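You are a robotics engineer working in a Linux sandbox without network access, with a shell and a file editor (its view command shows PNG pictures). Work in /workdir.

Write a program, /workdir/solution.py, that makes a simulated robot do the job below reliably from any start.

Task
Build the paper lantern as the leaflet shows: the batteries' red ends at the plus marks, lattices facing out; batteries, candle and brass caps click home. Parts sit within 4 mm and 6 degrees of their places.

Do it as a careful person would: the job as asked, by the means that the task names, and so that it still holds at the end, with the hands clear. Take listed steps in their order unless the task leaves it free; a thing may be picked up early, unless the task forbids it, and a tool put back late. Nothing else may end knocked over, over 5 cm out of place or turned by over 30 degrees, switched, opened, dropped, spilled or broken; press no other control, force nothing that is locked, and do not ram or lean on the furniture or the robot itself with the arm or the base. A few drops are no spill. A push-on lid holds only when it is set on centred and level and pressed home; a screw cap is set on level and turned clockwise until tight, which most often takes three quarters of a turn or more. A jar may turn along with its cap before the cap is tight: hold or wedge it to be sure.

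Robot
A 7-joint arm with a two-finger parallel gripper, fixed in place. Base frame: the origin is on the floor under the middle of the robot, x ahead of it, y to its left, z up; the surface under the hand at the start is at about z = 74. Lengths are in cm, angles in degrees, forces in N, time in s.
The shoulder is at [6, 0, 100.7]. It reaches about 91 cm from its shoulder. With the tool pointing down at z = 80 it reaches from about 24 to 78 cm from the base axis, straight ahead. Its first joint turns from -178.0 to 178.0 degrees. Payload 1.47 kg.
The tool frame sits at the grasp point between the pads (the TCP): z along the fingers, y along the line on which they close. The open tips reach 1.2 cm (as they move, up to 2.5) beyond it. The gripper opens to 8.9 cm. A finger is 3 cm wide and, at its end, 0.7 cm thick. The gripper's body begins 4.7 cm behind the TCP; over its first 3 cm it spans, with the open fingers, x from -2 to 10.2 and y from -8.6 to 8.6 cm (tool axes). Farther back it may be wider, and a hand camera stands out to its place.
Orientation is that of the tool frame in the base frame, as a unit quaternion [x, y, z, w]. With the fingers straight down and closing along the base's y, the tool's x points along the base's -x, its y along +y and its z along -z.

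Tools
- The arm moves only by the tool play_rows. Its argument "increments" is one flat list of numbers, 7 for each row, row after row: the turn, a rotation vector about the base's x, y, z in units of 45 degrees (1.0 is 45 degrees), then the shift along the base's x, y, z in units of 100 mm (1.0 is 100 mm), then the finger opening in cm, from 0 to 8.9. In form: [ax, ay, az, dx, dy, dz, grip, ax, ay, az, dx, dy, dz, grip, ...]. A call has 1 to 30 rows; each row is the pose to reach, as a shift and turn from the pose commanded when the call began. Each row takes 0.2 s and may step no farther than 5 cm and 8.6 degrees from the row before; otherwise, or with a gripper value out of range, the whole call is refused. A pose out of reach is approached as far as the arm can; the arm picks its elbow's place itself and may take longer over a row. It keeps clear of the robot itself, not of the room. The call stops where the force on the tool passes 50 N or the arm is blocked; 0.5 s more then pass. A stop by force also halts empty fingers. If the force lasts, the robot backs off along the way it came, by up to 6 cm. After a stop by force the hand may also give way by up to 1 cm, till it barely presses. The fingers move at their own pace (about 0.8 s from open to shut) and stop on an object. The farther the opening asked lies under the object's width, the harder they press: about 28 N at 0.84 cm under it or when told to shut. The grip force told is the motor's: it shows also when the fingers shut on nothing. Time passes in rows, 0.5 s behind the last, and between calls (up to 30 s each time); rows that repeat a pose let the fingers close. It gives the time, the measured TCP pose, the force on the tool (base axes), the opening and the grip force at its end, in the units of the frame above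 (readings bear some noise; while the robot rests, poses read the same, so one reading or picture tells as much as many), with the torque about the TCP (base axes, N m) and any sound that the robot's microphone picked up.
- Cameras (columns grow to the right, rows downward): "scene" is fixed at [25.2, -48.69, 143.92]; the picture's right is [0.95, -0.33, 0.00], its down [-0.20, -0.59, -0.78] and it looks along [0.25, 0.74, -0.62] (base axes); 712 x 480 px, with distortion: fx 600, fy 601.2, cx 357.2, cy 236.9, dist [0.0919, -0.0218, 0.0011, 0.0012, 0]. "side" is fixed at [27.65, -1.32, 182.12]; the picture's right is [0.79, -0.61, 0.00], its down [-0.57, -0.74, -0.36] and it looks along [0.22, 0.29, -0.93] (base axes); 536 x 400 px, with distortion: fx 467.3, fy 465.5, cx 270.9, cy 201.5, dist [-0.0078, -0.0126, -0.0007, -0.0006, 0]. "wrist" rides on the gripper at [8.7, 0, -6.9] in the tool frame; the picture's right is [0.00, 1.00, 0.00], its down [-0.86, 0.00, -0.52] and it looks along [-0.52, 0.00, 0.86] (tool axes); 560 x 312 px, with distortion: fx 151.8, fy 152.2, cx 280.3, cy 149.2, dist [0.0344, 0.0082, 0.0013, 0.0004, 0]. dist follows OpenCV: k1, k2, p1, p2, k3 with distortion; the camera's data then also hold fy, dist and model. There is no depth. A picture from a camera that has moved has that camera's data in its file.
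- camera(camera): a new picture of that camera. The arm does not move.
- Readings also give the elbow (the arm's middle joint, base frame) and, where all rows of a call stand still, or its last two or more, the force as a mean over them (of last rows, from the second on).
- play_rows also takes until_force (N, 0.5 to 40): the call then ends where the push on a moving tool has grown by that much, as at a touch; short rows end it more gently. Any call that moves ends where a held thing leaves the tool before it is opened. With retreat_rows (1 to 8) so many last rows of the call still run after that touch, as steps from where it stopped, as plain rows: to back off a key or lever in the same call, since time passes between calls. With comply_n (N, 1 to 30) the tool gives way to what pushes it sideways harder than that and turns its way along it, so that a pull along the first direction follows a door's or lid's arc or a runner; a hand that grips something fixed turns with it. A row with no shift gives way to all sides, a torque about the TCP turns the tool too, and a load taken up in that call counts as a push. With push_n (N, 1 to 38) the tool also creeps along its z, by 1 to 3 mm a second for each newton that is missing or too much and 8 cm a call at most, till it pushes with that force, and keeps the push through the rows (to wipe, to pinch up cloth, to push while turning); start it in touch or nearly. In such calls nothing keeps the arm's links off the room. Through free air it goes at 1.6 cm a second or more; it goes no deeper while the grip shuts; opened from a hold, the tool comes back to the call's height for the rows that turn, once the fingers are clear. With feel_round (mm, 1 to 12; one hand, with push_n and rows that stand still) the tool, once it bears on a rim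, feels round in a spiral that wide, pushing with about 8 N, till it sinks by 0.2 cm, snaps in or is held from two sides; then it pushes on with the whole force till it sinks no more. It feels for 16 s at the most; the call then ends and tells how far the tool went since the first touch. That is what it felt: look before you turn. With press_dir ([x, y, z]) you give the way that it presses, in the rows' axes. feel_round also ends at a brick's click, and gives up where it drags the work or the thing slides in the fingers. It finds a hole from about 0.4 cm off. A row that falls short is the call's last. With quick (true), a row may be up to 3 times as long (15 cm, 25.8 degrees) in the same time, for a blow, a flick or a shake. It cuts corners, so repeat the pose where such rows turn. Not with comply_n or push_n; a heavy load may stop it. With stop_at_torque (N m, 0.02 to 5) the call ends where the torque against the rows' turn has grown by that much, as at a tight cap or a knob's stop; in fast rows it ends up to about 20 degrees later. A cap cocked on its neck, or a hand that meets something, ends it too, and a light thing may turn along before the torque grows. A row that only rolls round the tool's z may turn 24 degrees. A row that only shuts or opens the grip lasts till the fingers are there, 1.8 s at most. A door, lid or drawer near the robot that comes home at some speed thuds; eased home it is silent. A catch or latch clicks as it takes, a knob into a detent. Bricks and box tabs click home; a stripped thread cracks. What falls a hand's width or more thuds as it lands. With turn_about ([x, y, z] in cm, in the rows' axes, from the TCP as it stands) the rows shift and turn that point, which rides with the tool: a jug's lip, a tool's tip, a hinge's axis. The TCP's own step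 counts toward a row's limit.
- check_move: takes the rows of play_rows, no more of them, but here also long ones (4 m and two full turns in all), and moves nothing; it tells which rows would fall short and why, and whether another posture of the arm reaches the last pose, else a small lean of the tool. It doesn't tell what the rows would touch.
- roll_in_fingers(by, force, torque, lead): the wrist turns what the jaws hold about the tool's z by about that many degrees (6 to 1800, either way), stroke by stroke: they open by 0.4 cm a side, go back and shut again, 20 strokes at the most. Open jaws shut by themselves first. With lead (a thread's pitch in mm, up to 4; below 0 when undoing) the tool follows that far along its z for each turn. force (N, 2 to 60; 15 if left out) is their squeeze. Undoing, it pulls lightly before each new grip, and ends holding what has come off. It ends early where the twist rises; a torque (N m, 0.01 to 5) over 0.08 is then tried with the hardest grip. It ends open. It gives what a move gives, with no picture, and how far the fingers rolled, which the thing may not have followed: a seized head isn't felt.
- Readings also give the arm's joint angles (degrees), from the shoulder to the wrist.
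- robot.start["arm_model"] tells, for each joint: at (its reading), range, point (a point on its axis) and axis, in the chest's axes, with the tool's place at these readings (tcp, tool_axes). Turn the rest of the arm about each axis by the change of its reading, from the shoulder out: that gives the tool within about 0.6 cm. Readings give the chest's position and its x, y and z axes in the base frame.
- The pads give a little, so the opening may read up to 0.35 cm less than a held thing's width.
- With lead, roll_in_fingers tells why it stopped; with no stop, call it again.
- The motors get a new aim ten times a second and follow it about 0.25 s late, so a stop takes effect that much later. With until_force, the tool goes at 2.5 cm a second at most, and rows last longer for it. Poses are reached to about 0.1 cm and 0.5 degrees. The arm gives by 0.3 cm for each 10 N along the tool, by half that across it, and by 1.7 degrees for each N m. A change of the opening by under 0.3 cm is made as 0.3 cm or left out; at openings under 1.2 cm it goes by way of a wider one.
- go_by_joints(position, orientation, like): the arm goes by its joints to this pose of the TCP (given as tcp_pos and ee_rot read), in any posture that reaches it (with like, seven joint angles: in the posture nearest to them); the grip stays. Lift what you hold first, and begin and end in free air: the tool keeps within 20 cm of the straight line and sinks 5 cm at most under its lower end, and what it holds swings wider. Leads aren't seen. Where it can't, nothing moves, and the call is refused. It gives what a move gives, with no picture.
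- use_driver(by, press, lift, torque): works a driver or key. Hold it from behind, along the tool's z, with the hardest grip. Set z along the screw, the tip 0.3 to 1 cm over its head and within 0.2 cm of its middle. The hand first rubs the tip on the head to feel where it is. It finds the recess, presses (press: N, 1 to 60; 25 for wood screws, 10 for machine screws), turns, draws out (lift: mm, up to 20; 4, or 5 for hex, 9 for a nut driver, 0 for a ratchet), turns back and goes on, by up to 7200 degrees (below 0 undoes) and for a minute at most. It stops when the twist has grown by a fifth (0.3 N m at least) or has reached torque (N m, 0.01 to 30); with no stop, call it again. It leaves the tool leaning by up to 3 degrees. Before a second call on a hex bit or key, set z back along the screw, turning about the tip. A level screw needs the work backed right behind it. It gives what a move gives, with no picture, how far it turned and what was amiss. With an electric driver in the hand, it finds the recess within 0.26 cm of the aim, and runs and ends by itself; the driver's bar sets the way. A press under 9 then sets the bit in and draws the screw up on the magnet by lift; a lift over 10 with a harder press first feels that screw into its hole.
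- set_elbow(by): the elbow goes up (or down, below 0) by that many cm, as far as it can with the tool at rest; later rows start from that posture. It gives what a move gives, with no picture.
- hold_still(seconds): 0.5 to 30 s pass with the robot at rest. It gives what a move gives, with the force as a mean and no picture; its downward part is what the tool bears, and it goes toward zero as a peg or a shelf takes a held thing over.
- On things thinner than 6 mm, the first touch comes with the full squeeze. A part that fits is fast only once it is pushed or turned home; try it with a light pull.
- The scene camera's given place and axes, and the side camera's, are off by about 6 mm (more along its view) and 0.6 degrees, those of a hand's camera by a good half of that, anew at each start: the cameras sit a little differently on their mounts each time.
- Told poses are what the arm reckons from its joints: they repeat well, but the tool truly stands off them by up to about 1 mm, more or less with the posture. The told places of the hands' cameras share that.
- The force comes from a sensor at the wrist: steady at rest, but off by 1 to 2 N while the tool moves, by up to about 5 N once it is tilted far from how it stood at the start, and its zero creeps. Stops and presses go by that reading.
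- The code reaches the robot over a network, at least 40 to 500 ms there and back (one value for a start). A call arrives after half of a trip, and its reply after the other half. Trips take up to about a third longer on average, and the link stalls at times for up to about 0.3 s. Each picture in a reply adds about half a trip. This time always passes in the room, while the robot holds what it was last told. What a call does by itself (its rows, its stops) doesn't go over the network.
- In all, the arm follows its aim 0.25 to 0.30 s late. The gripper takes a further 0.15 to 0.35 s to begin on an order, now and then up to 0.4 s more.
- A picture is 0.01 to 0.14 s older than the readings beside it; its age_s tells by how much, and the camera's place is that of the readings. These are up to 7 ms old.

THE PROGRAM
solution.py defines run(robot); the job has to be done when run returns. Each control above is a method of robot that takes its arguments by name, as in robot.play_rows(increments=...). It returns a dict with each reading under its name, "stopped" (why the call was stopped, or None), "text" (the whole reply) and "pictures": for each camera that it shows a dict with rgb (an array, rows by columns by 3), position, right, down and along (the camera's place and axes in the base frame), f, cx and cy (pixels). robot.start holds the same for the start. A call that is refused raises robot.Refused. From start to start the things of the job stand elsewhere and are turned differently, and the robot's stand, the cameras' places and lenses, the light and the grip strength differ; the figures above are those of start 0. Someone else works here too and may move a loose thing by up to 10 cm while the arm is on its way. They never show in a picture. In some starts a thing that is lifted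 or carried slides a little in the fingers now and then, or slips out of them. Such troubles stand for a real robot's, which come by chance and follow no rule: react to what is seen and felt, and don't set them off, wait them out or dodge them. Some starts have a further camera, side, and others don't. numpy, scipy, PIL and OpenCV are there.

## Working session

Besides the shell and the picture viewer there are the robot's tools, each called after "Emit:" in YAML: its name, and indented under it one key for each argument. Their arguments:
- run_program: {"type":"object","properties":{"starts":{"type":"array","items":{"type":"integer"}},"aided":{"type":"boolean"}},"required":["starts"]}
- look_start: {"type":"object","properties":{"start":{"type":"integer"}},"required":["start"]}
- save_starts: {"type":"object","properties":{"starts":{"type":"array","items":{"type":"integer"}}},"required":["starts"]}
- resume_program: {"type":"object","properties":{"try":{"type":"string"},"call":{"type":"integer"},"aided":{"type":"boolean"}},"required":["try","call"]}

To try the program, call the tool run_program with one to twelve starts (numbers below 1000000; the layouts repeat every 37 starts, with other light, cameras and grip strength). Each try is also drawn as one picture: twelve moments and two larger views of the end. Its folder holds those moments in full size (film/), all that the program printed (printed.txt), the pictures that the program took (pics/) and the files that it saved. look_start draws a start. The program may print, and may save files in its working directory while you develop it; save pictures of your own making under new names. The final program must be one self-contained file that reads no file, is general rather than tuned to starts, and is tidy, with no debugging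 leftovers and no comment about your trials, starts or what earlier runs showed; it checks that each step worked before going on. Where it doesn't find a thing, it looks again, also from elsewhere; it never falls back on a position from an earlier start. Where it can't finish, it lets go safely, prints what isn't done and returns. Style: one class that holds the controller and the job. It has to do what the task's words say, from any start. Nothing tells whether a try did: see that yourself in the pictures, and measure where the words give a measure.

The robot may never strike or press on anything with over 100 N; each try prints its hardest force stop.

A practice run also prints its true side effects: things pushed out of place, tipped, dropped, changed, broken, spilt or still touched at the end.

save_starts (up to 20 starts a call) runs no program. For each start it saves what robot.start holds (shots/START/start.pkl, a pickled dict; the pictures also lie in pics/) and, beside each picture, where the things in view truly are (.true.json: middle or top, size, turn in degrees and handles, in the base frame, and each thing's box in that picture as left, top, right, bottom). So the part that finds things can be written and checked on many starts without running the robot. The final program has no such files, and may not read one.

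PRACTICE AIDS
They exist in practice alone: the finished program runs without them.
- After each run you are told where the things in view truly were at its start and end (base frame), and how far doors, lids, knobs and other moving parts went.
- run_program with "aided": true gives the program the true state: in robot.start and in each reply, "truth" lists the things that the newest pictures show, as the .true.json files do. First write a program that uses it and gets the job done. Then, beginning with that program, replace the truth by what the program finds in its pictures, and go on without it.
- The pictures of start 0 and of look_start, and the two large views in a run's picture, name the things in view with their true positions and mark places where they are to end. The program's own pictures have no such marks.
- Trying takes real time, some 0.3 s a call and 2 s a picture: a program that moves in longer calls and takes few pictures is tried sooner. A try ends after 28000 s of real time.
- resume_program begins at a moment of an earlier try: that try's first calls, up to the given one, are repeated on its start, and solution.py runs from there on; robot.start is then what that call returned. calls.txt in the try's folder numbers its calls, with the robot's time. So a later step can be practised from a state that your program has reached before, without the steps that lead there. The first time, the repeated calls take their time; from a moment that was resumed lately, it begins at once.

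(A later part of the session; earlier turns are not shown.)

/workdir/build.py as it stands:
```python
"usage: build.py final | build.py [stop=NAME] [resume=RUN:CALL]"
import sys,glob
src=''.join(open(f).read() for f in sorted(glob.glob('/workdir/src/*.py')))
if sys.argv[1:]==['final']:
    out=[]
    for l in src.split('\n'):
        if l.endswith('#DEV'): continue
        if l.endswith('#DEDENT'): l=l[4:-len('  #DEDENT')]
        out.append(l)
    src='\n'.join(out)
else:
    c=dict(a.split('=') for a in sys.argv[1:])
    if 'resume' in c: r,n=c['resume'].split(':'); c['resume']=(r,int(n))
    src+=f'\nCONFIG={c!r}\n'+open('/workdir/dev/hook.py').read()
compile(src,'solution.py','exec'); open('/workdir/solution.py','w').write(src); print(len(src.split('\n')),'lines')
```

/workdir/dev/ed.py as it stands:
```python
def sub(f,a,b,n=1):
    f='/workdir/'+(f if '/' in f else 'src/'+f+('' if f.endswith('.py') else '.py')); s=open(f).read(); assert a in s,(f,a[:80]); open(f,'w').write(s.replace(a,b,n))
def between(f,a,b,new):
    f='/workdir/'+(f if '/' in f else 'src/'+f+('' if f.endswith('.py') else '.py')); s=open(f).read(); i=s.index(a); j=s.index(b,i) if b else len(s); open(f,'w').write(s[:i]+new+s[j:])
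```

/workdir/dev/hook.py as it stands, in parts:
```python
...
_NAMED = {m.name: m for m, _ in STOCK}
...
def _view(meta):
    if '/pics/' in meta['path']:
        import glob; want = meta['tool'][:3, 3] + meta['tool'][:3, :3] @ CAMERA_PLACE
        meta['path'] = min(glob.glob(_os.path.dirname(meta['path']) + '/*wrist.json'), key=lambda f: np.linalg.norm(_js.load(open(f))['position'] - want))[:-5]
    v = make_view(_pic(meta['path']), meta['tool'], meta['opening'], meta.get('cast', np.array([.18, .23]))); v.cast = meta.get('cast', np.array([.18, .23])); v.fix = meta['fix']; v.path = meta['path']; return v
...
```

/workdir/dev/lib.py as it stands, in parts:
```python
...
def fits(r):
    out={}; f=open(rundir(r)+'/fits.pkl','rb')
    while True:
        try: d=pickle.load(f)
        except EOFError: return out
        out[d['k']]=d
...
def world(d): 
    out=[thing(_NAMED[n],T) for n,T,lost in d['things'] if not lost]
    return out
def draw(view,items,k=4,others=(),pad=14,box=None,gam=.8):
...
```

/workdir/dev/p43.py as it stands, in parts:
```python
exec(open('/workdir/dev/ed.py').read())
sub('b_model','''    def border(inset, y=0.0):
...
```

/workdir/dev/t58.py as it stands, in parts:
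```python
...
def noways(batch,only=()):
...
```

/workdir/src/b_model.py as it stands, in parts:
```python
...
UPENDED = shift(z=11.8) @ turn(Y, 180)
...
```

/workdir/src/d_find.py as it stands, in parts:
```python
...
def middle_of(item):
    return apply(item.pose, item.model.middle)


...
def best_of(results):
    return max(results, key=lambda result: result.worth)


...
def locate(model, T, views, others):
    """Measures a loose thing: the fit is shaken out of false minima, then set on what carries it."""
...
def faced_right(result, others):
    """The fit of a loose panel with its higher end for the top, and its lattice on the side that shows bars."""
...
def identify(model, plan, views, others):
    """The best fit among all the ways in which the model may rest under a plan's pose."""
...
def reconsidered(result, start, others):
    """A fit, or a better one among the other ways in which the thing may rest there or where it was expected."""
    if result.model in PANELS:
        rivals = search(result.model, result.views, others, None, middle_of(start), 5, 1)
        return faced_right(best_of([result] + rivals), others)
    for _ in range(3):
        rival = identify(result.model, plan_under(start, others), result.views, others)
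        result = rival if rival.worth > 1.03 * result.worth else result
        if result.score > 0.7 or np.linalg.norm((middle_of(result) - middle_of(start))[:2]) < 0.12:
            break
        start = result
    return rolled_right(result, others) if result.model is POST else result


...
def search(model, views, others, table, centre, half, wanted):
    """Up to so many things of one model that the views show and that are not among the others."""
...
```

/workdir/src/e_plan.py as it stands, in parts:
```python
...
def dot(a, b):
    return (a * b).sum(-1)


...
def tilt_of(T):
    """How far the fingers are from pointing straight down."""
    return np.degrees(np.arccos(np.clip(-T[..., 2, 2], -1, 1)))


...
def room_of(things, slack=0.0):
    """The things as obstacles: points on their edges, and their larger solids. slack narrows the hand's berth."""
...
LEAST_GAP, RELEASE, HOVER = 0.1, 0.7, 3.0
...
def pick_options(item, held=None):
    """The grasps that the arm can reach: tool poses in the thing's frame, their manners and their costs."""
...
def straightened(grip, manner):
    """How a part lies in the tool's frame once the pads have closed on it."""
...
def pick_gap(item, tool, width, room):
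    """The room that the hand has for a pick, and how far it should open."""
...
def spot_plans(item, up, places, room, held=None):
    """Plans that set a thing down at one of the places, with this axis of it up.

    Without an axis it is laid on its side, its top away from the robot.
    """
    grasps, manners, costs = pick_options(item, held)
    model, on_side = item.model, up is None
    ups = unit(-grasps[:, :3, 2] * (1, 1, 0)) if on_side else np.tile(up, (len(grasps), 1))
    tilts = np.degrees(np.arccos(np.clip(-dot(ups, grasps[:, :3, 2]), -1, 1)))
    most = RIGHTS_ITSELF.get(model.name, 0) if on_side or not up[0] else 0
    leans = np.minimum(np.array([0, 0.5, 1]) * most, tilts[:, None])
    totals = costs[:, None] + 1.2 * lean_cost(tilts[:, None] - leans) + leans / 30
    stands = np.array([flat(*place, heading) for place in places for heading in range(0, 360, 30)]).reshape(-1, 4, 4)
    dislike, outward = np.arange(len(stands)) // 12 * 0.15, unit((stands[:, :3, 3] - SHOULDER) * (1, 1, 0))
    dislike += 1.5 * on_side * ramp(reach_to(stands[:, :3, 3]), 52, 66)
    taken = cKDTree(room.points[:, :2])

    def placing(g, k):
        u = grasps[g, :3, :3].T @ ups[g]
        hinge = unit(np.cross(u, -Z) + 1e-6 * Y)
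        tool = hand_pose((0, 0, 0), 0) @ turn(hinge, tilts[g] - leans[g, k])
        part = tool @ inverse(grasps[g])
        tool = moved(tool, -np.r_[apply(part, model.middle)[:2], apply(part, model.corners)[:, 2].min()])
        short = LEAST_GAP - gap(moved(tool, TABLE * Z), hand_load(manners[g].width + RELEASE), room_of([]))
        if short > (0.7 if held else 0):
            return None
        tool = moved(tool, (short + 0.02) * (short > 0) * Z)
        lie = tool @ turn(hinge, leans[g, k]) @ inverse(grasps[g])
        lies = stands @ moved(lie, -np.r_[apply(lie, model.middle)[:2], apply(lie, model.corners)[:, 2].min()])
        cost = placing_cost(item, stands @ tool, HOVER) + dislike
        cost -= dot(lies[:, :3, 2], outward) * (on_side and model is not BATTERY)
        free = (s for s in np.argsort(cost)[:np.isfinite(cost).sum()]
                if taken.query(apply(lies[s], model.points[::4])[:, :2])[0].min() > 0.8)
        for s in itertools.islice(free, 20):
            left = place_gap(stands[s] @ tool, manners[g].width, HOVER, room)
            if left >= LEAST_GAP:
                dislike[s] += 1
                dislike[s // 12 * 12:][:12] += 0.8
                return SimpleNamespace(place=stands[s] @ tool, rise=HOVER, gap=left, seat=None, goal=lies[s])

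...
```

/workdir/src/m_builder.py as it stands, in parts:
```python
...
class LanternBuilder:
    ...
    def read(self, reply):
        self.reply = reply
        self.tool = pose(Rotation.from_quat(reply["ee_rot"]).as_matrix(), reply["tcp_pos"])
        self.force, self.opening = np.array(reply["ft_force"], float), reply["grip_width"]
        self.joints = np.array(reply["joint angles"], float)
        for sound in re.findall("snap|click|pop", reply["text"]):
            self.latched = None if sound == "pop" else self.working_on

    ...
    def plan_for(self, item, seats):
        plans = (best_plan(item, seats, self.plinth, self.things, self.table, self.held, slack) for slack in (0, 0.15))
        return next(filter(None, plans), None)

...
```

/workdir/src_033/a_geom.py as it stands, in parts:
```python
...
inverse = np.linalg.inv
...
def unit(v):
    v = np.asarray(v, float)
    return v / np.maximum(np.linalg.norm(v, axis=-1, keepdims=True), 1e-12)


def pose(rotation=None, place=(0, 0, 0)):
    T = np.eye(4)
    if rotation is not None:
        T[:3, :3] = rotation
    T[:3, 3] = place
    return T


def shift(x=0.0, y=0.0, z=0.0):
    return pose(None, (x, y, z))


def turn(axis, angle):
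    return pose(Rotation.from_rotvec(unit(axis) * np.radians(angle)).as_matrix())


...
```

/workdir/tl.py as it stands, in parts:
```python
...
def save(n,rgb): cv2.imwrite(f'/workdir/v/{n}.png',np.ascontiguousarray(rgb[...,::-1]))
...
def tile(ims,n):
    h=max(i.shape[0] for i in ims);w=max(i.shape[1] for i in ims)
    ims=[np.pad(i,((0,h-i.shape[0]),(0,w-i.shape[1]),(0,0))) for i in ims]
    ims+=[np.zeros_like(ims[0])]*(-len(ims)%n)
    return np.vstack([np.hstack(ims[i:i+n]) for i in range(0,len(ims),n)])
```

```bash
cd /workdir && cat > dev/t59.py <<'EOF'
exec(open('/workdir/dev/t58.py').read())
for tag,b,item in noways('035',['83:141','85:198','85:230','90:119','90:249','86:322','88:291','87:138']):
    room=room_of([o for o in b.things if o is not item],.15); out=tag
    for k in range(2):
        item.pose=item.pose@UPENDED
        g,m,c=pick_options(item)
        ok=[i for i in np.argsort(c)[:1500] if pick_gap(item,item.pose@g[i],m[i].width,room)[0]>=LEAST_GAP]
        out+=f' | {len(ok)} '+str(sorted({int(np.degrees(np.arccos(-g[i][2,2]))) for i in ok}))+str(sorted({int(tilt_of(item.pose@g[i])) for i in ok})[:3])
    print(out,flush=True)
EOF
timeout 550 python dev/t59.py
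```

```text
83:141 | 0 [][] | 2 [67][58]
85:198 | 0 [][] | 28 [62, 64, 67][36, 44, 51]
85:230 | 0 [][] | 6 [64, 67][42, 49]
86:322 | 0 [][] | 0 [][]
87:138 | 0 [][] | 0 [][]
88:291 | 0 [][] | 0 [][]
90:119 | 7 [62, 64, 67][40, 47, 55] | 0 [][]
90:249 | 5 [64, 67][26, 33] | 0 [][]
```

```bash
cd /workdir && cat > dev/p44.py <<'EOF'
exec(open('/workdir/dev/ed.py').read())
sub('d_find','''        rivals = search(result.model, result.views, others, None, middle_of(start), 5, 1)
        return faced_right(best_of([result] + rivals), others)
''','''        result = best_of([result] + search(result.model, result.views, others, None, middle_of(start), 5, 1))
        spun = [identify(result.model, result.pose @ shift(z=z) @ turn(Y, 90) @ shift(z=-5.9), result.views, others)
                for z in (5.45, 5.9, 6.35)]
        return faced_right(best_of([result] + spun), others)
''')
sub('e_plan','''    model, on_side = item.model, up is None
    ups = unit(-grasps[:, :3, 2] * (1, 1, 0)) if on_side else np.tile(up, (len(grasps), 1))
    tilts = np.degrees(np.arccos(np.clip(-dot(ups, grasps[:, :3, 2]), -1, 1)))
''','''    model, on_side = item.model, up is None
    holds = np.reshape([inverse(straightened(inverse(grasp), manner)) if model in PANELS else grasp
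                        for grasp, manner in zip(grasps, manners)], (-1, 4, 4))
    ups = unit(-holds[:, :3, 2] * (1, 1, 0)) if on_side else np.tile(up, (len(holds), 1))
    tilts = np.degrees(np.arccos(np.clip(-dot(ups, holds[:, :3, 2]), -1, 1)))
''')
sub('e_plan','u = grasps[g, :3, :3].T @ ups[g]','u = holds[g, :3, :3].T @ ups[g]')
sub('e_plan','part = tool @ inverse(grasps[g])','part = tool @ inverse(holds[g])')
sub('e_plan','lie = tool @ turn(hinge, leans[g, k]) @ inverse(grasps[g])','lie = tool @ turn(hinge, leans[g, k]) @ inverse(holds[g])')
EOF
python dev/p44.py; cat > dev/t60.py <<'EOF'
exec(open('/workdir/dev/t58.py').read())
for tag,b,item in noways('035',['83:141','85:198','85:230','90:119','90:249']):
    seats=[s for n,ss in b.steps for s in ss if s.model is item.model and s.part is None]; out=tag
    for k in range(2):
        item.pose=item.pose@UPENDED; t0=time.time(); p=b.plan_for(item,seats)
        out+=f' | {p and (round(p.cost,1),round(tilt_of(item.pose@p.grasp)),round(tilt_of(p.place)))} {time.time()-t0:.0f}s'
    print(out,flush=True)
F=fits('035_start87')
for k in (76,78):
    d=F[k]; views=[_view(m) for m in d['views']]; m=_NAMED[d['model']]; oth=[t for t in world(d) if not (t.model is m and np.linalg.norm(t.pose[:3,3]-d['pose'][:3,3])<3)]
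    r=locate(m,d['pose'],views,oth); r2=reconsidered(r,r,oth); print(k,r.score,middle_of(r),r2.score,r2.colour,middle_of(r2),r2.pose[2,:3])
EOF
timeout 550 python dev/t60.py; for f in runs/02[5-9]_*/log.txt runs/03[0-3]_*/log.txt; do grep -h "MISHAP.*slipped out\|TROUBLE.*slipped out" $f | awk '{print $1,$5}' | uniq | awk -v f=$(basename $(dirname $f)) '{printf "%s:%s ", f,$2}'; done | sed 's/_start/./g'
```

```text
83:141 | None 2s | (np.float64(15.9), 58, 60) 1s
85:198 | None 1s | (np.float64(12.7), 36, 60) 3s
85:230 | None 1s | (np.float64(12.4), 42, 60) 1s
90:119 | (np.float64(14.2), 40, 60) 1s | None 1s
90:249 | (np.float64(10.7), 27, 60) 1s | None 1s
76 0.5857947720124573 [26.06 57.48 79.82] 0.5857947720124573 0.9706206654079484 [26.06 57.48 79.82] [-0.   -0.02  1.  ]
78 0.6559873449332608 [26.11 57.52 79.82] 0.6559873449332608 0.99874917065792 [26.11 57.52 79.82] [-0.   -0.01  1.  ]
025.23:post 025.23:cream 025.26:battery 025.32:battery 025.32:cap 025.32:cap 025.32:cap 025.35:post 025.36:post 026.33:post 029.66:cap 029.70:post 029.70:post 031.72:post 031.75:cap 031.79:battery 033.63:red 033.83:red 033.84:candle 033.86:red 033.87:cap 033.88:cap 033.90:cap 033.91:post 
```

```bash
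cd /workdir && cat > dev/t61.py <<'EOF'
exec(open('/workdir/dev/t58.py').read())
F=fits('035_start87'); ims=[]
for k in (78,):
    d=F[k]; views=[_view(m) for m in d['views']]; m=_NAMED[d['model']]; oth=[t for t in world(d) if not (t.model is m and np.linalg.norm(t.pose[:3,3]-d['pose'][:3,3])<3)]
    r=locate(m,d['pose'],views,oth)
    for v in views: ims.append(draw(v,[(m,r.pose)],380,oth,pad=20))
    for z in (5.45,5.9,6.35):
        q=identify(m,r.pose@shift(z=z)@turn(Y,90)@shift(z=-5.9),views,oth); print(z,q.score,q.colour,middle_of(q),q.pose[2,:3])
    for v in views: ims.append(draw(v,[(m,q.pose)],380,oth,pad=20))
save('t1',tile(ims,3))
EOF
python dev/t61.py; grep -h "dropping\|found\|haunt" runs/035_start87/log.txt | awk '$1>100 && $1<345' | cut -c1-150
```

```text
5.45 0.7069620225832519 0.46255228743126753 [25.95 57.78 80.26] [-1.   -0.01 -0.  ]
5.9 0.7078215106990822 0.46246270845006626 [25.95 57.78 80.26] [-1.   -0.01 -0.  ]
6.35 0.7074219151116493 0.46254408311544193 [25.95 57.78 80.26] [-1.   -0.01 -0.  ]
121 240s dropping 3 19 [ 19.04  68.17 103.27]
125 245s haunt #53 cream panel s0.35 c0.34 n1286 at[20.07 73.02 80.99] err[-2.83  1.32  4.39] yaw0 t106 1.45
130 255s found #54 cream panel s0.71 c0.99 n1210 at[22.92 71.67 76.51] err[ 0.02 -0.03 -0.09] yaw0 t106
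159 321s dropping 11 19 [ 31.01  48.78 106.22]
206 388s trouble a cream panel was not found again
246 446s trouble a cream panel was not found again
261 478s dropping 9 22 [ 33.51  55.64 103.19]
265 482s haunt #66 red panel s0.27 c0.49 n1152 at[30.18 61.66 80.74] err[5.98 4.46 0.04] yaw-0 t0 1.34
271 494s found #67 red panel s0.63 c1.00 n976 at[38.54 50.19 78.72] err[ 0.04 -0.11 -0.08] yaw0 t69
297 547s dropping 7 14 [ 31.1   41.62 104.81]
301 552s haunt #74 red panel s0.10 c0.48 n1016 at[25.86 36.69 80.7 ] err[  1.66 -20.51  -0.  ] yaw31 t0 2.57
335 603s found #75 red panel s0.62 c0.73 n1144 at[26.33 57.37 80.08] err[ 2.13  0.17 -0.62] yaw-7 t0
```

View /workdir/v/t1.png

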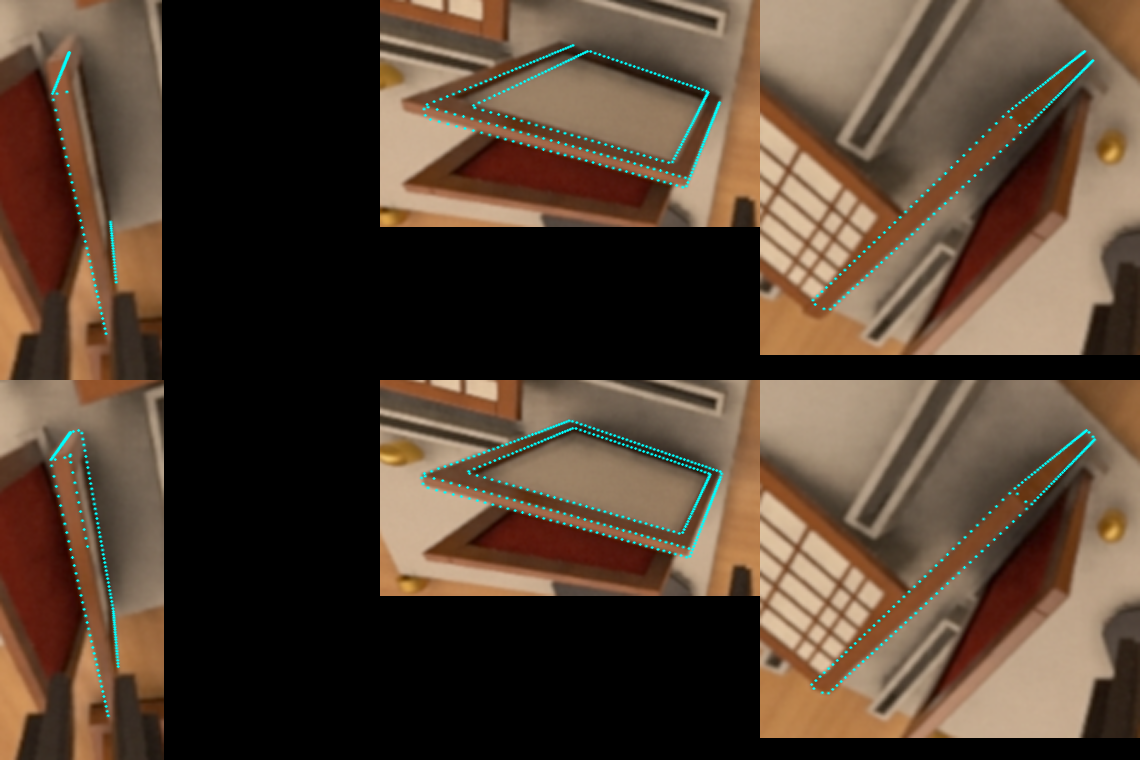

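```bash
cd /workdir && python - <<'EOF'
exec(open('/workdir/dev/ed.py').read())
sub('d_find','''        spun = [identify(result.model, result.pose @ shift(z=z) @ turn(Y, 90) @ shift(z=-5.9), result.views, others)
                for z in (5.45, 5.9, 6.35)]
        return faced_right(best_of([result] + spun), others)
''','''        spun = identify(result.model, result.pose @ shift(z=5.9) @ turn(Y, 90) @ shift(z=-5.9), result.views, others)
        return faced_right(best_of([result, spun]), others)
''')
EOF
python build.py final && python dev/lint.py; python build.py && cp -r src src_036
```

```text
2302 lines
unused def __init__
single kw return_index; single kw borderMode; single kw endpoint; single kw reverse; single kw borderType; single kw orientation; single kw flags; 
fields never read ['plain', 'spacing']
345 121 marks = [edge for side in (-1, 1) for edge in loop(apply(shi
2444 lines
```

Emit:
run_program:
  starts: [93,94,95,96,97,98,99,100,101,102,103,104]
  aided: true

```text
start 93: the program ran to its end; ended at 1271 s after 691 calls; force stops 1, the hardest at 50 N; side effects: none; picture: runs/036_start93/film.png
truly, at the start (base frame, cm): lantern plinth middle [36.9, 36.2, 76.0], turned -138.0 degrees; grooved post middle [58.6, 32.4, 83.0], turned -40.0 degrees; grooved post middle [63.6, 28.2, 83.0], turned -40.0 degrees; grooved post middle [68.6, 24.1, 83.0], turned -40.0 degrees; grooved post middle [73.6, 19.9, 83.0], turned -40.0 degrees; cream lattice panel middle [12.4, 67.2, 80.7], turned -45.0 degrees; red lattice panel middle [22.6, 57.0, 80.7], turned -45.0 degrees; cream lattice panel middle [17.4, 72.1, 80.7], turned -45.0 degrees; red lattice panel middle [27.6, 62.0, 80.7], turned -45.0 degrees; top rail middle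 [43.7, 14.0, 75.1], turned 135.0 degrees; top rail middle [52.1, 17.8, 75.4], turned -40.0 degrees; top rail middle [55.3, 21.7, 75.4], turned -40.0 degrees; top rail middle [58.5, 25.5, 75.4], turned -40.0 degrees; lantern roof middle [15.4, 46.1, 77.1], turned -104.0 degrees; lantern battery middle [61.0, 1.5, 75.5], turned -78.0 degrees; lantern battery middle [64.2, 8.6, 75.9], turned -40.0 degrees
truly, at the end (base frame, cm): lantern plinth middle [37.0, 36.2, 76.0], turned -138.0 degrees; grooved post middle [45.5, 35.8, 83.1], turned 131.0 degrees; grooved post middle [37.4, 44.7, 83.0], turned -138.0 degrees; grooved post middle [36.5, 27.8, 83.0], turned 41.0 degrees; grooved post middle [28.5, 36.7, 83.0], turned -48.0 degrees; cream lattice panel middle [33.0, 40.7, 82.7], turned -138.0 degrees; red lattice panel middle [41.4, 40.2, 82.7], turned 131.0 degrees; cream lattice panel middle [41.1, 31.8, 82.7], turned 42.0 degrees; red lattice panel middle [32.5, 32.2, 82.7], turned -49.0 degrees; top rail middle [32.9, 40.7, 89.4], turned -138.0 degrees; top rail middle [41.0, 31.8, 89.4], turned 42.0 degrees; top rail middle [32.5, 32.2, 89.4], turned 132.0 degrees; top rail middle [41.5, 40.2, 89.4], turned 132.0 degrees; lantern roof middle [37.1, 36.2, 91.7], turned -138.0 degrees; lantern battery middle [34.8, 38.8, 77.9], turned -138.0 degrees; lantern battery middle [39.3, 33.8, 77.9], turned -138.0 degrees
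198 368s MISHAP a post slipped out of the fingers
198 368s TROUBLE a post slipped out of the fingers
530 1020s MISHAP a cap slipped out of the fingers
530 1020s TROUBLE a cap slipped out of the fingers
The lantern is built.
691 1270s END cpu 111

start 94: the program ran to its end; ended at 1030 s after 557 calls; force stops 0; side effects: none; picture: runs/036_start94/film.png
truly, at the start (base frame, cm): lantern plinth middle [46.5, -4.5, 76.0], turned -166.0 degrees; grooved post middle [52.9, -24.2, 83.0], turned -87.0 degrees; grooved post middle [53.3, -30.7, 83.0], turned -87.0 degrees; grooved post middle [53.6, -37.2, 83.0], turned -87.0 degrees; grooved post middle [53.9, -43.7, 83.0], turned -87.0 degrees; cream lattice panel middle [47.6, 29.9, 80.7], turned -95.0 degrees; red lattice panel middle [46.4, 15.5, 80.7], turned -95.0 degrees; cream lattice panel middle [54.6, 29.3, 80.7], turned -95.0 degrees; red lattice panel middle [53.4, 15.0, 80.7], turned -95.0 degrees; top rail middle [31.1, -18.9, 75.3], turned 103.0 degrees; top rail middle [37.8, -29.3, 75.4], turned -87.0 degrees; top rail middle [42.8, -29.0, 75.4], turned -87.0 degrees; top rail middle [47.8, -28.8, 75.4], turned -87.0 degrees; lantern roof middle [37.5, 15.2, 77.1], turned -75.0 degrees; lantern battery middle [25.2, -51.4, 74.7], turned -60.0 degrees; lantern battery middle [48.0, -53.3, 74.7], turned -116.0 degrees
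truly, at the end (base frame, cm): lantern plinth middle [46.5, -4.5, 76.0], turned -166.0 degrees; grooved post middle [53.8, -8.9, 83.0], turned 105.0 degrees; grooved post middle [50.8, 2.8, 83.0], turned -165.0 degrees; grooved post middle [42.2, -11.8, 83.0], turned 14.0 degrees; grooved post middle [39.2, -0.2, 83.0], turned -75.0 degrees; cream lattice panel middle [48.0, -10.3, 82.7], turned 14.0 degrees; red lattice panel middle [40.7, -6.1, 82.7], turned -75.0 degrees; red lattice panel middle [52.3, -3.1, 82.7], turned 105.0 degrees; top rail middle [45.1, 1.3, 89.4], turned -166.0 degrees; top rail middle [48.1, -10.3, 89.4], turned 14.0 degrees; top rail middle [40.7, -6.0, 89.4], turned -76.0 degrees; top rail middle [52.4, -3.0, 89.4], turned -75.0 degrees; lantern roof middle [46.5, -4.5, 91.7], turned -75.0 degrees; lantern battery middle [47.4, -7.8, 77.9], turned -166.0 degrees; lantern battery middle [45.7, -1.2, 78.0], turned -166.0 degrees; electric candle middle [46.5, -4.5, 79.9], turned 159.0 degrees
The lantern is built.
557 1030s END cpu 99

start 95: the program ran to its end; ended at 1132 s after 572 calls; force stops 0; side effects: none; picture: runs/036_start95/film.png
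truly, at the start (base frame, cm): lantern plinth middle [42.0, 36.9, 76.0], turned -37.0 degrees; grooved post middle [60.1, 30.5, 83.0], turned -45.0 degrees; grooved post middle [64.7, 25.9, 83.0], turned -45.0 degrees; grooved post middle [69.3, 21.3, 83.0], turned -45.0 degrees; grooved post middle [73.8, 16.6, 83.0], turned -45.0 degrees; cream lattice panel middle [15.3, 61.8, 80.7], turned -47.0 degrees; red lattice panel middle [25.0, 51.3, 80.7], turned -47.0 degrees; cream lattice panel middle [20.4, 66.6, 80.7], turned -47.0 degrees; red lattice panel middle [30.2, 56.0, 80.7], turned -47.0 degrees; top rail middle [58.1, -3.7, 74.6], turned -44.0 degrees; top rail middle [52.2, 16.6, 75.4], turned -45.0 degrees; top rail middle [55.8, 20.1, 75.4], turned -45.0 degrees; top rail middle [59.3, 23.7, 75.4], turned -45.0 degrees; lantern roof middle [20.1, 42.8, 77.1], turned -67.0 degrees; lantern battery middle [78.3, 5.9, 74.7], turned -120.0 degrees; lantern battery middle [63.6, 9.2, 75.5], turned 124.0 degrees
truly, at the end (base frame, cm): lantern plinth middle [42.0, 36.9, 76.0], turned -37.0 degrees; grooved post middle [40.8, 45.3, 83.1], turned -127.0 degrees; grooved post middle [50.5, 38.1, 83.1], turned 143.0 degrees; grooved post middle [43.3, 28.5, 83.1], turned 53.0 degrees; grooved post middle [33.6, 35.6, 83.1], turned -37.0 degrees; cream lattice panel middle [38.5, 32.1, 82.7], turned -37.0 degrees; red lattice panel middle [46.9, 33.3, 82.7], turned 53.0 degrees; cream lattice panel middle [45.7, 41.7, 82.7], turned 144.0 degrees; red lattice panel middle [37.3, 40.5, 82.7], turned -127.0 degrees; top rail middle [45.7, 41.6, 89.4], turned -37.0 degrees; top rail middle [38.5, 32.0, 89.4], turned -37.0 degrees; top rail middle [37.3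, 40.4, 89.4], turned 53.0 degrees; top rail middle [46.9, 33.3, 89.4], turned 53.0 degrees; lantern roof middle [42.0, 36.9, 91.7], turned -127.0 degrees; lantern battery middle [39.9, 34.2, 77.9], turned -37.0 degrees; electric candle middle [42.0, 36.9, 79.9], turned 138.0 degrees
The lantern is built.
572 1132s END cpu 97

start 96: the program ran to its end; ended at 1235 s after 709 calls; force stops 0; side effects: none; picture: runs/036_start96/film.png
truly, at the start (base frame, cm): lantern plinth middle [55.2, 9.1, 76.0], turned 167.0 degrees; grooved post middle [65.4, -14.1, 83.0], turned -103.0 degrees; grooved post middle [64.0, -20.4, 83.0], turned -103.0 degrees; grooved post middle [62.6, -26.8, 83.0], turned -103.0 degrees; grooved post middle [61.2, -33.1, 83.0], turned -103.0 degrees; cream lattice panel middle [56.3, 43.7, 80.7], turned -90.0 degrees; red lattice panel middle [56.3, 29.3, 80.7], turned -90.0 degrees; cream lattice panel middle [63.3, 43.7, 80.7], turned -90.0 degrees; red lattice panel middle [63.3, 29.3, 80.7], turned -90.0 degrees; top rail middle [44.6, -13.8, 75.4], turned -103.0 degrees; top rail middle [49.4, -12.9, 75.4], turned -109.0 degrees; top rail middle [54.3, -16.0, 75.4], turned -103.0 degrees; top rail middle [59.2, -17.1, 75.4], turned -103.0 degrees; lantern roof middle [45.8, 29.5, 77.1], turned -90.0 degrees; lantern battery middle [38.3, -26.0, 75.2], turned 163.0 degrees; lantern battery middle [52.8, -42.4, 74.7], turned -145.0 degrees
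truly, at the end (base frame, cm): lantern plinth middle [55.1, 8.9, 76.0], turned 168.0 degrees; grooved post middle [62.3, 13.6, 83.0], turned 168.0 degrees; grooved post middle [59.8, 1.8, 83.0], turned 78.0 degrees; grooved post middle [50.6, 16.1, 83.0], turned -102.0 degrees; grooved post middle [48.0, 4.4, 83.0], turned -12.0 degrees; cream lattice panel middle [53.9, 3.0, 82.7], turned -12.0 degrees; red lattice panel middle [61.1, 7.7, 82.7], turned 77.0 degrees; cream lattice panel middle [56.5, 14.8, 82.7], turned 168.0 degrees; red lattice panel middle [49.3, 10.3, 82.7], turned -102.0 degrees; top rail middle [53.9, 3.1, 89.4], turned -12.0 degrees; top rail middle [56.5, 14.8, 89.4], turned 167.0 degrees; top rail middle [61.0, 7.7, 89.4], turned 77.0 degrees; top rail middle [49.3, 10.2, 89.4], turned 77.0 degrees; lantern roof middle [55.2, 9.0, 91.7], turned -103.0 degrees; lantern battery middle [54.5, 5.6, 77.9], turned 168.0 degrees; electric candle middle [55.1, 8.9, 79.9], turned 20.0 degrees
113 183s MISHAP a battery slipped out of the fingers
113 183s TROUBLE a battery slipped out of the fingers
The lantern is built.
709 1235s END cpu 112

start 97: the program ran to its end; ended at 1285 s after 614 calls; force stops 0; side effects: none; picture: runs/036_start97/film.png
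truly, at the start (base frame, cm): lantern plinth middle [46.5, 27.8, 76.0], turned 138.0 degrees; grooved post middle [61.8, 17.6, 83.0], turned -48.0 degrees; grooved post middle [66.2, 12.8, 83.0], turned -48.0 degrees; grooved post middle [70.6, 8.0, 83.0], turned -48.0 degrees; grooved post middle [74.9, 3.2, 83.0], turned -48.0 degrees; cream lattice panel middle [18.0, 55.9, 80.7], turned -43.0 degrees; red lattice panel middle [28.6, 46.1, 80.7], turned -43.0 degrees; cream lattice panel middle [22.7, 61.0, 80.7], turned -43.0 degrees; red lattice panel middle [33.3, 51.2, 80.7], turned -43.0 degrees; top rail middle [49.6, 0.8, 75.4], turned -48.0 degrees; top rail middle [48.9, 7.7, 75.4], turned 127.0 degrees; top rail middle [57.0, 7.5, 75.4], turned -48.0 degrees; top rail middle [60.7, 10.8, 75.4], turned -48.0 degrees; lantern roof middle [24.1, 33.7, 77.1], turned -171.0 degrees; lantern battery middle [60.3, -10.1, 75.9], turned -48.0 degrees; lantern battery middle [64.0, -6.7, 75.9], turned -48.0 degrees
truly, at the end (base frame, cm): lantern plinth middle [46.5, 27.8, 76.0], turned 138.0 degrees; grooved post middle [55.0, 28.2, 83.0], turned 138.0 degrees; grooved post middle [46.1, 36.3, 83.0], turned -132.0 degrees; grooved post middle [47.0, 19.3, 83.0], turned 48.0 degrees; grooved post middle [38.1, 27.4, 83.0], turned -42.0 degrees; cream lattice panel middle [42.5, 23.3, 82.7], turned -43.0 degrees; red lattice panel middle [51.1, 23.8, 82.7], turned 48.0 degrees; cream lattice panel middle [50.6, 32.3, 82.7], turned 138.0 degrees; red lattice panel middle [42.1, 31.8, 82.7], turned -132.0 degrees; top rail middle [50.6, 32.2, 89.4], turned -42.0 degrees; top rail middle [42.6, 23.3, 89.4], turned 138.0 degrees; top rail middle [42.1,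 31.8, 89.4], turned 48.0 degrees; top rail middle [51.0, 23.8, 89.4], turned 48.0 degrees; lantern roof middle [46.6, 27.8, 91.7], turned 138.0 degrees; lantern battery middle [44.3, 25.2, 77.9], turned 138.0 degrees; lantern battery middle [48.9, 30.2, 77.9], turned 138.0 degrees
558 1188s TROUBLE the fingers did not get hold of a cap
The lantern is built.
614 1285s END cpu 91

start 98: the program ran to its end; ended at 1480 s after 687 calls; force stops 0; side effects: none; picture: runs/036_start98/film.png
truly, at the start (base frame, cm): lantern plinth middle [34.7, 41.5, 76.0], turned -143.0 degrees; grooved post middle [49.9, 28.4, 83.0], turned -42.0 degrees; grooved post middle [54.7, 24.1, 83.0], turned -42.0 degrees; grooved post middle [59.5, 19.7, 83.0], turned -42.0 degrees; grooved post middle [64.3, 15.3, 83.0], turned -42.0 degrees; cream lattice panel middle [5.2, 67.7, 80.7], turned -46.0 degrees; red lattice panel middle [15.3, 57.4, 80.7], turned -46.0 degrees; cream lattice panel middle [10.2, 72.6, 80.7], turned -46.0 degrees; red lattice panel middle [20.3, 62.3, 80.7], turned -46.0 degrees; top rail middle [39.3, 10.4, 75.4], turned -42.0 degrees; top rail middle [42.7, 14.1, 75.4], turned -42.0 degrees; top rail middle [46.1, 17.8, 75.4], turned -42.0 degrees; top rail middle [49.4, 21.5, 75.4], turned -42.0 degrees; lantern roof middle [9.6, 44.4, 77.1], turned 90.0 degrees; lantern battery middle [67.6, 7.3, 74.7], turned -139.0 degrees; lantern battery middle [59.2, -4.0, 74.7], turned -10.0 degrees
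truly, at the end (base frame, cm): lantern plinth middle [34.7, 41.5, 76.0], turned -143.0 degrees; grooved post middle [33.4, 33.1, 83.0], turned 36.0 degrees; grooved post middle [36.0, 49.9, 83.1], turned -144.0 degrees; grooved post middle [43.1, 40.3, 83.0], turned 126.0 degrees; grooved post middle [26.3, 42.8, 83.1], turned -54.0 degrees; cream lattice panel middle [38.3, 36.7, 82.7], turned 36.0 degrees; red lattice panel middle [39.5, 45.1, 82.7], turned 126.0 degrees; cream lattice panel middle [31.2, 46.4, 82.7], turned -144.0 degrees; red lattice panel middle [29.8, 38.0, 82.7], turned -53.0 degrees; top rail middle [38.3, 36.7, 89.4], turned 36.0 degrees; top rail middle [31.2, 46.4, 89.4], turned 36.0 degrees; top rail middle [29.9, 38.0, 89.4], turned 127.0 degrees; top rail middle [39.6, 45.1, 89.4], turned 126.0 degrees; lantern roof middle [34.8, 41.6, 91.7], turned 36.0 degrees; lantern battery middle [36.8, 38.9, 78.0], turned -143.0 degrees; lantern battery middle [32.7, 44.3, 77.9], turned -143.0 degrees
68 172s MISHAP a battery slipped out of the fingers
68 172s TROUBLE a battery slipped out of the fingers
80 194s MAKING ROOM battery
556 1234s TROUBLE a cap slipped out of the fingers
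568 1257s MISHAP a cap slipped out of the fingers
568 1257s TROUBLE a cap slipped out of the fingers
The lantern is built.

start 99: the program ran to its end; ended at 1078 s after 566 calls; force stops 0; side effects: none; picture: runs/036_start99/film.png
truly, at the start (base frame, cm): lantern plinth middle [45.1, 30.8, 76.0], turned 166.0 degrees; grooved post middle [68.6, 22.6, 83.0], turned -51.0 degrees; grooved post middle [72.7, 17.6, 83.0], turned -51.0 degrees; grooved post middle [76.8, 12.6, 83.0], turned -51.0 degrees; grooved post middle [81.0, 7.6, 83.0], turned -51.0 degrees; cream lattice panel middle [21.7, 60.3, 80.7], turned -46.0 degrees; red lattice panel middle [31.8, 50.0, 80.7], turned -46.0 degrees; cream lattice panel middle [26.7, 65.2, 80.7], turned -46.0 degrees; red lattice panel middle [36.8, 54.9, 80.7], turned -46.0 degrees; top rail middle [55.5, 6.4, 75.4], turned -51.0 degrees; top rail middle [59.4, 9.5, 75.4], turned -51.0 degrees; top rail middle [63.3, 12.7, 75.4], turned -51.0 degrees; top rail middle [67.1, 15.9, 75.4], turned -51.0 degrees; lantern roof middle [24.2, 42.8, 77.1], turned -46.0 degrees; lantern battery middle [72.1, 6.2, 75.5], turned -151.0 degrees; lantern battery middle [69.6, -1.8, 75.9], turned -51.0 degrees
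truly, at the end (base frame, cm): lantern plinth middle [45.1, 30.8, 76.0], turned 166.0 degrees; grooved post middle [52.4, 35.2, 83.1], turned 166.0 degrees; grooved post middle [40.7, 38.1, 83.1], turned -104.0 degrees; grooved post middle [49.5, 23.5, 83.0], turned 76.0 degrees; grooved post middle [37.8, 26.4, 83.0], turned -14.0 degrees; cream lattice panel middle [43.7, 24.9, 82.7], turned -14.0 degrees; red lattice panel middle [50.9, 29.4, 82.7], turned 76.0 degrees; cream lattice panel middle [46.6, 36.6, 82.7], turned 166.0 degrees; red lattice panel middle [39.3, 32.3, 82.7], turned -104.0 degrees; top rail middle [43.7, 25.0, 89.4], turned -14.0 degrees; top rail middle [46.6, 36.6, 89.4], turned -14.0 degrees; top rail middle [39.3, 32.2, 89.4], turned 76.0 degrees; top rail middle [51.0, 29.3, 89.4], turned 76.0 degrees; lantern roof middle [45.2, 30.7, 91.7], turned -104.0 degrees; lantern battery middle [45.9, 34.1, 77.9], turned 166.0 degrees; lantern battery middle [44.4, 27.5, 77.9], turned 166.0 degrees
The lantern is built.
566 1078s END cpu 83

start 100: the program ran to its end; ended at 1346 s after 597 calls; force stops 0; side effects: none; picture: runs/036_start100/film.png
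truly, at the start (base frame, cm): lantern plinth middle [60.3, -9.0, 76.0], turned -13.0 degrees; grooved post middle [67.3, -28.3, 83.0], turned -93.0 degrees; grooved post middle [67.0, -34.8, 83.0], turned -93.0 degrees; grooved post middle [66.7, -41.3, 83.0], turned -93.0 degrees; grooved post middle [66.4, -47.7, 83.0], turned -93.0 degrees; cream lattice panel middle [61.5, 27.6, 80.7], turned -81.0 degrees; red lattice panel middle [63.8, 13.4, 80.7], turned -81.0 degrees; cream lattice panel middle [68.4, 28.7, 80.7], turned -81.0 degrees; red lattice panel middle [70.7, 14.5, 80.7], turned -81.0 degrees; top rail middle [46.7, -31.7, 75.4], turned -93.0 degrees; top rail middle [51.8, -29.3, 75.4], turned 99.0 degrees; top rail middle [56.7, -32.1, 75.4], turned -93.0 degrees; top rail middle [61.7, -32.3, 75.4], turned -93.0 degrees; lantern roof middle [53.3, 10.1, 77.1], turned 147.0 degrees; lantern battery middle [58.6, -53.2, 74.7], turned -17.0 degrees; lantern battery middle [48.0, -51.0, 75.5], turned -107.0 degrees
truly, at the end (base frame, cm): lantern plinth middle [60.3, -9.0, 76.0], turned -13.0 degrees; grooved post middle [67.5, -4.5, 83.1], turned 167.0 degrees; grooved post middle [64.8, -16.2, 83.1], turned 77.0 degrees; grooved post middle [55.9, -1.8, 83.1], turned -103.0 degrees; grooved post middle [53.1, -13.5, 83.1], turned -13.0 degrees; cream lattice panel middle [59.0, -14.8, 82.7], turned -13.0 degrees; red lattice panel middle [66.2, -10.3, 82.7], turned 76.0 degrees; cream lattice panel middle [61.7, -3.1, 82.7], turned 167.0 degrees; red lattice panel middle [54.5, -7.6, 82.7], turned -104.0 degrees; top rail middle [59.0, -14.8, 89.4], turned -13.0 degrees; top rail middle [61.7, -3.2, 89.4], turned 167.0 degrees; top rail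 middle [54.5, -7.6, 89.4], turned 77.0 degrees; top rail middle [66.2, -10.4, 89.4], turned 77.0 degrees; lantern roof middle [60.3, -8.9, 91.7], turned 167.0 degrees; lantern battery middle [61.2, -5.7, 77.9], turned -13.0 degrees; lantern battery middle [59.6, -12.3, 77.9], turned -13.0 degrees
The lantern is built.
597 1346s END cpu 82

start 101: the program ran to its end; ended at 1033 s after 571 calls; force stops 0; side effects: none; picture: runs/036_start101/film.png
truly, at the start (base frame, cm): lantern plinth middle [45.4, 0.6, 76.0], turned -88.0 degrees; grooved post middle [49.6, -17.4, 83.0], turned -90.0 degrees; grooved post middle [49.6, -23.9, 83.0], turned -90.0 degrees; grooved post middle [49.6, -30.4, 83.0], turned -90.0 degrees; grooved post middle [49.6, -36.9, 83.0], turned -90.0 degrees; cream lattice panel middle [39.7, 37.4, 80.7], turned -85.0 degrees; red lattice panel middle [40.9, 23.1, 80.7], turned -85.0 degrees; cream lattice panel middle [46.7, 38.0, 80.7], turned -85.0 degrees; red lattice panel middle [47.9, 23.7, 80.7], turned -85.0 degrees; top rail middle [29.2, -21.7, 75.4], turned -90.0 degrees; top rail middle [34.2, -21.7, 75.4], turned -90.0 degrees; top rail middle [39.2, -21.7, 75.4], turned -90.0 degrees; top rail middle [44.2, -21.7, 75.4], turned -90.0 degrees; lantern roof middle [30.2, 25.7, 77.1], turned -95.0 degrees; lantern battery middle [27.0, -37.0, 75.5], turned -100.0 degrees; lantern battery middle [44.2, -33.5, 75.5], turned -137.0 degrees
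truly, at the end (base frame, cm): lantern plinth middle [45.4, 0.6, 76.0], turned -88.0 degrees; grooved post middle [51.1, 6.8, 83.0], turned -178.0 degrees; grooved post middle [51.6, -5.2, 83.0], turned 92.0 degrees; grooved post middle [39.6, -5.7, 83.0], turned 3.0 degrees; grooved post middle [39.1, 6.3, 83.0], turned -88.0 degrees; cream lattice panel middle [39.4, 0.3, 82.7], turned -87.0 degrees; red lattice panel middle [45.6, -5.4, 82.7], turned 2.0 degrees; cream lattice panel middle [51.4, 0.8, 82.7], turned 92.0 degrees; red lattice panel middle [45.1, 6.5, 82.7], turned -178.0 degrees; top rail middle [39.3, 0.3, 89.4], turned -88.0 degrees; top rail middle [51.4, 0.8, 89.4], turned -88.0 degrees; top rail middle [45.1, 6.5, 89.4], turned 2.0 degrees; top rail middle [45.6, -5.5, 89.4], turned 2.0 degrees; lantern roof middle [45.3, 0.5, 91.7], turned -178.0 degrees; lantern battery middle [48.8, 0.7, 77.9], turned -88.0 degrees; lantern battery middle [42.0, 0.4, 77.9], turned -88.0 degrees
The lantern is built.
571 1033s END cpu 82

start 102: the program ran to its end; ended at 1047 s after 546 calls; force stops 0; side effects: none; picture: runs/036_start102/film.png
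truly, at the start (base frame, cm): lantern plinth middle [48.7, 28.4, 76.0], turned 138.0 degrees; grooved post middle [66.5, 18.0, 83.0], turned -54.0 degrees; grooved post middle [70.3, 12.7, 83.0], turned -54.0 degrees; grooved post middle [74.2, 7.5, 83.0], turned -54.0 degrees; grooved post middle [78.0, 2.2, 83.0], turned -54.0 degrees; cream lattice panel middle [18.3, 56.6, 80.7], turned -42.0 degrees; red lattice panel middle [29.0, 46.9, 80.7], turned -42.0 degrees; cream lattice panel middle [23.0, 61.8, 80.7], turned -42.0 degrees; red lattice panel middle [33.7, 52.1, 80.7], turned -42.0 degrees; top rail middle [52.6, 2.5, 75.4], turned -54.0 degrees; top rail middle [56.6, 5.4, 75.4], turned -54.0 degrees; top rail middle [60.6, 8.4, 75.4], turned -54.0 degrees; top rail middle [64.7, 11.3, 75.4], turned -54.0 degrees; lantern roof middle [21.8, 39.3, 77.1], turned -42.0 degrees; lantern battery middle [63.2, -3.9, 75.5], turned 47.0 degrees; lantern battery middle [72.3, -9.4, 75.2], turned 151.0 degrees
truly, at the end (base frame, cm): lantern plinth middle [48.7, 28.4, 76.0], turned 138.0 degrees; grooved post middle [57.2, 28.8, 83.1], turned 138.0 degrees; grooved post middle [48.3, 36.9, 83.0], turned -132.0 degrees; grooved post middle [49.2, 19.9, 83.0], turned 48.0 degrees; grooved post middle [40.3, 28.0, 83.0], turned -42.0 degrees; cream lattice panel middle [44.7, 24.0, 82.7], turned -42.0 degrees; red lattice panel middle [53.2, 24.4, 82.7], turned 48.0 degrees; cream lattice panel middle [52.8, 32.9, 82.7], turned 137.0 degrees; red lattice panel middle [44.3, 32.5, 82.7], turned -132.0 degrees; top rail middle [44.8, 23.9, 89.4], turned -42.0 degrees; top rail middle [52.8, 32.8, 89.4], turned -42.0 degrees; top rail middle [44.3, 32.4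, 89.4], turned 48.0 degrees; top rail middle [53.2, 24.3, 89.4], turned 48.0 degrees; lantern roof middle [48.8, 28.3, 91.7], turned -42.0 degrees; lantern battery middle [46.5, 25.8, 77.9], turned 138.0 degrees; lantern battery middle [51.1, 30.8, 77.9], turned 138.0 degrees
The lantern is built.
546 1047s END cpu 83

start 103: the program ran to its end; ended at 1052 s after 563 calls; force stops 0; side effects: none; picture: runs/036_start103/film.png
truly, at the start (base frame, cm): lantern plinth middle [49.3, 0.5, 76.0], turned -89.0 degrees; grooved post middle [51.9, -14.4, 83.0], turned -89.0 degrees; grooved post middle [52.0, -20.9, 83.0], turned -89.0 degrees; grooved post middle [52.0, -27.4, 83.0], turned -89.0 degrees; grooved post middle [52.1, -33.9, 83.0], turned -89.0 degrees; cream lattice panel middle [48.8, 39.5, 80.7], turned -99.0 degrees; red lattice panel middle [46.6, 25.2, 80.7], turned -99.0 degrees; cream lattice panel middle [55.8, 38.4, 80.7], turned -99.0 degrees; red lattice panel middle [53.6, 24.2, 80.7], turned -99.0 degrees; top rail middle [30.5, -19.4, 75.4], turned 82.0 degrees; top rail middle [36.8, -8.5, 75.3], turned 88.0 degrees; top rail middle [41.5, -18.8, 75.4], turned -89.0 degrees; top rail middle [46.5, -18.8, 75.4], turned -89.0 degrees; lantern roof middle [38.2, 23.2, 77.1], turned -93.0 degrees; lantern battery middle [42.2, -40.2, 75.1], turned 112.0 degrees; lantern battery middle [31.2, -38.4, 75.5], turned -56.0 degrees
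truly, at the end (base frame, cm): lantern plinth middle [49.3, 0.5, 76.0], turned -89.0 degrees; grooved post middle [55.2, 6.6, 83.1], turned -179.0 degrees; grooved post middle [55.5, -5.4, 83.1], turned 91.0 degrees; grooved post middle [43.5, -5.7, 83.1], turned 1.0 degrees; grooved post middle [43.2, 6.3, 83.1], turned -89.0 degrees; cream lattice panel middle [43.3, 0.3, 82.7], turned -89.0 degrees; red lattice panel middle [49.5, -5.5, 82.7], turned 2.0 degrees; cream lattice panel middle [55.3, 0.6, 82.7], turned 91.0 degrees; red lattice panel middle [49.2, 6.5, 82.7], turned -179.0 degrees; top rail middle [43.3, 0.4, 89.4], turned 92.0 degrees; top rail middle [55.3, 0.7, 89.4], turned 91.0 degrees; top rail middle [49.2, 6.5, 89.4], turned 1.0 degrees; top rail middle [49.5, -5.5, 89.4], turned 1.0 degrees; lantern roof middle [49.3, 0.5, 91.7], turned -88.0 degrees; lantern battery middle [45.9, 0.5, 77.9], turned -89.0 degrees; lantern battery middle [52.7, 0.6, 77.9], turned -89.0 degrees
The lantern is built.
563 1052s END cpu 84

start 104: the program ran to its end; ended at 1260 s after 650 calls; force stops 0; side effects: none; picture: runs/036_start104/film.png
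truly, at the start (base frame, cm): lantern plinth middle [43.4, 46.8, 76.0], turned 166.0 degrees; grooved post middle [61.5, 33.3, 83.0], turned -45.0 degrees; grooved post middle [66.1, 28.7, 83.0], turned -45.0 degrees; grooved post middle [70.7, 24.1, 83.0], turned -45.0 degrees; grooved post middle [75.3, 19.5, 83.0], turned -45.0 degrees; cream lattice panel middle [17.4, 70.2, 80.7], turned -44.0 degrees; red lattice panel middle [27.7, 60.2, 80.7], turned -44.0 degrees; cream lattice panel middle [22.3, 75.2, 80.7], turned -44.0 degrees; red lattice panel middle [32.6, 65.2, 80.7], turned -44.0 degrees; top rail middle [46.2, 16.6, 75.4], turned 129.0 degrees; top rail middle [53.7, 19.3, 75.4], turned -45.0 degrees; top rail middle [57.2, 22.9, 75.4], turned -45.0 degrees; top rail middle [60.7, 26.4, 75.4], turned -45.0 degrees; lantern roof middle [19.1, 54.0, 77.1], turned -131.0 degrees; lantern battery middle [59.2, 1.1, 75.1], turned 7.0 degrees; lantern battery middle [65.0, 13.8, 75.5], turned -148.0 degrees
truly, at the end (base frame, cm): lantern plinth middle [43.4, 46.8, 76.0], turned 166.0 degrees; grooved post middle [39.0, 54.1, 83.0], turned -104.0 degrees; grooved post middle [50.7, 51.2, 83.0], turned 166.0 degrees; grooved post middle [47.8, 39.5, 83.0], turned 76.0 degrees; grooved post middle [36.1, 42.5, 83.0], turned -14.0 degrees; cream lattice panel middle [44.8, 52.7, 82.7], turned 166.0 degrees; red lattice panel middle [49.2, 45.4, 82.7], turned 76.0 degrees; cream lattice panel middle [42.0, 41.0, 82.7], turned -14.0 degrees; red lattice panel middle [37.6, 48.3, 82.7], turned -104.0 degrees; top rail middle [42.0, 41.0, 89.4], turned 166.0 degrees; top rail middle [44.9, 52.6, 89.4], turned -14.0 degrees; top rail middle [37.6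, 48.3, 89.4], turned 76.0 degrees; top rail middle [49.3, 45.3, 89.4], turned 76.0 degrees; lantern roof middle [43.4, 46.8, 91.7], turned 166.0 degrees; lantern battery middle [44.2, 50.1, 77.9], turned 166.0 degrees; lantern battery middle [42.7, 43.5, 77.9], turned 166.0 degrees
574 1144s MISHAP a cap did not click home
574 1144s TROUBLE a cap did not click home
603 1185s TROUBLE a cap did not click home
The lantern is built.
650 1260s END cpu 84
```

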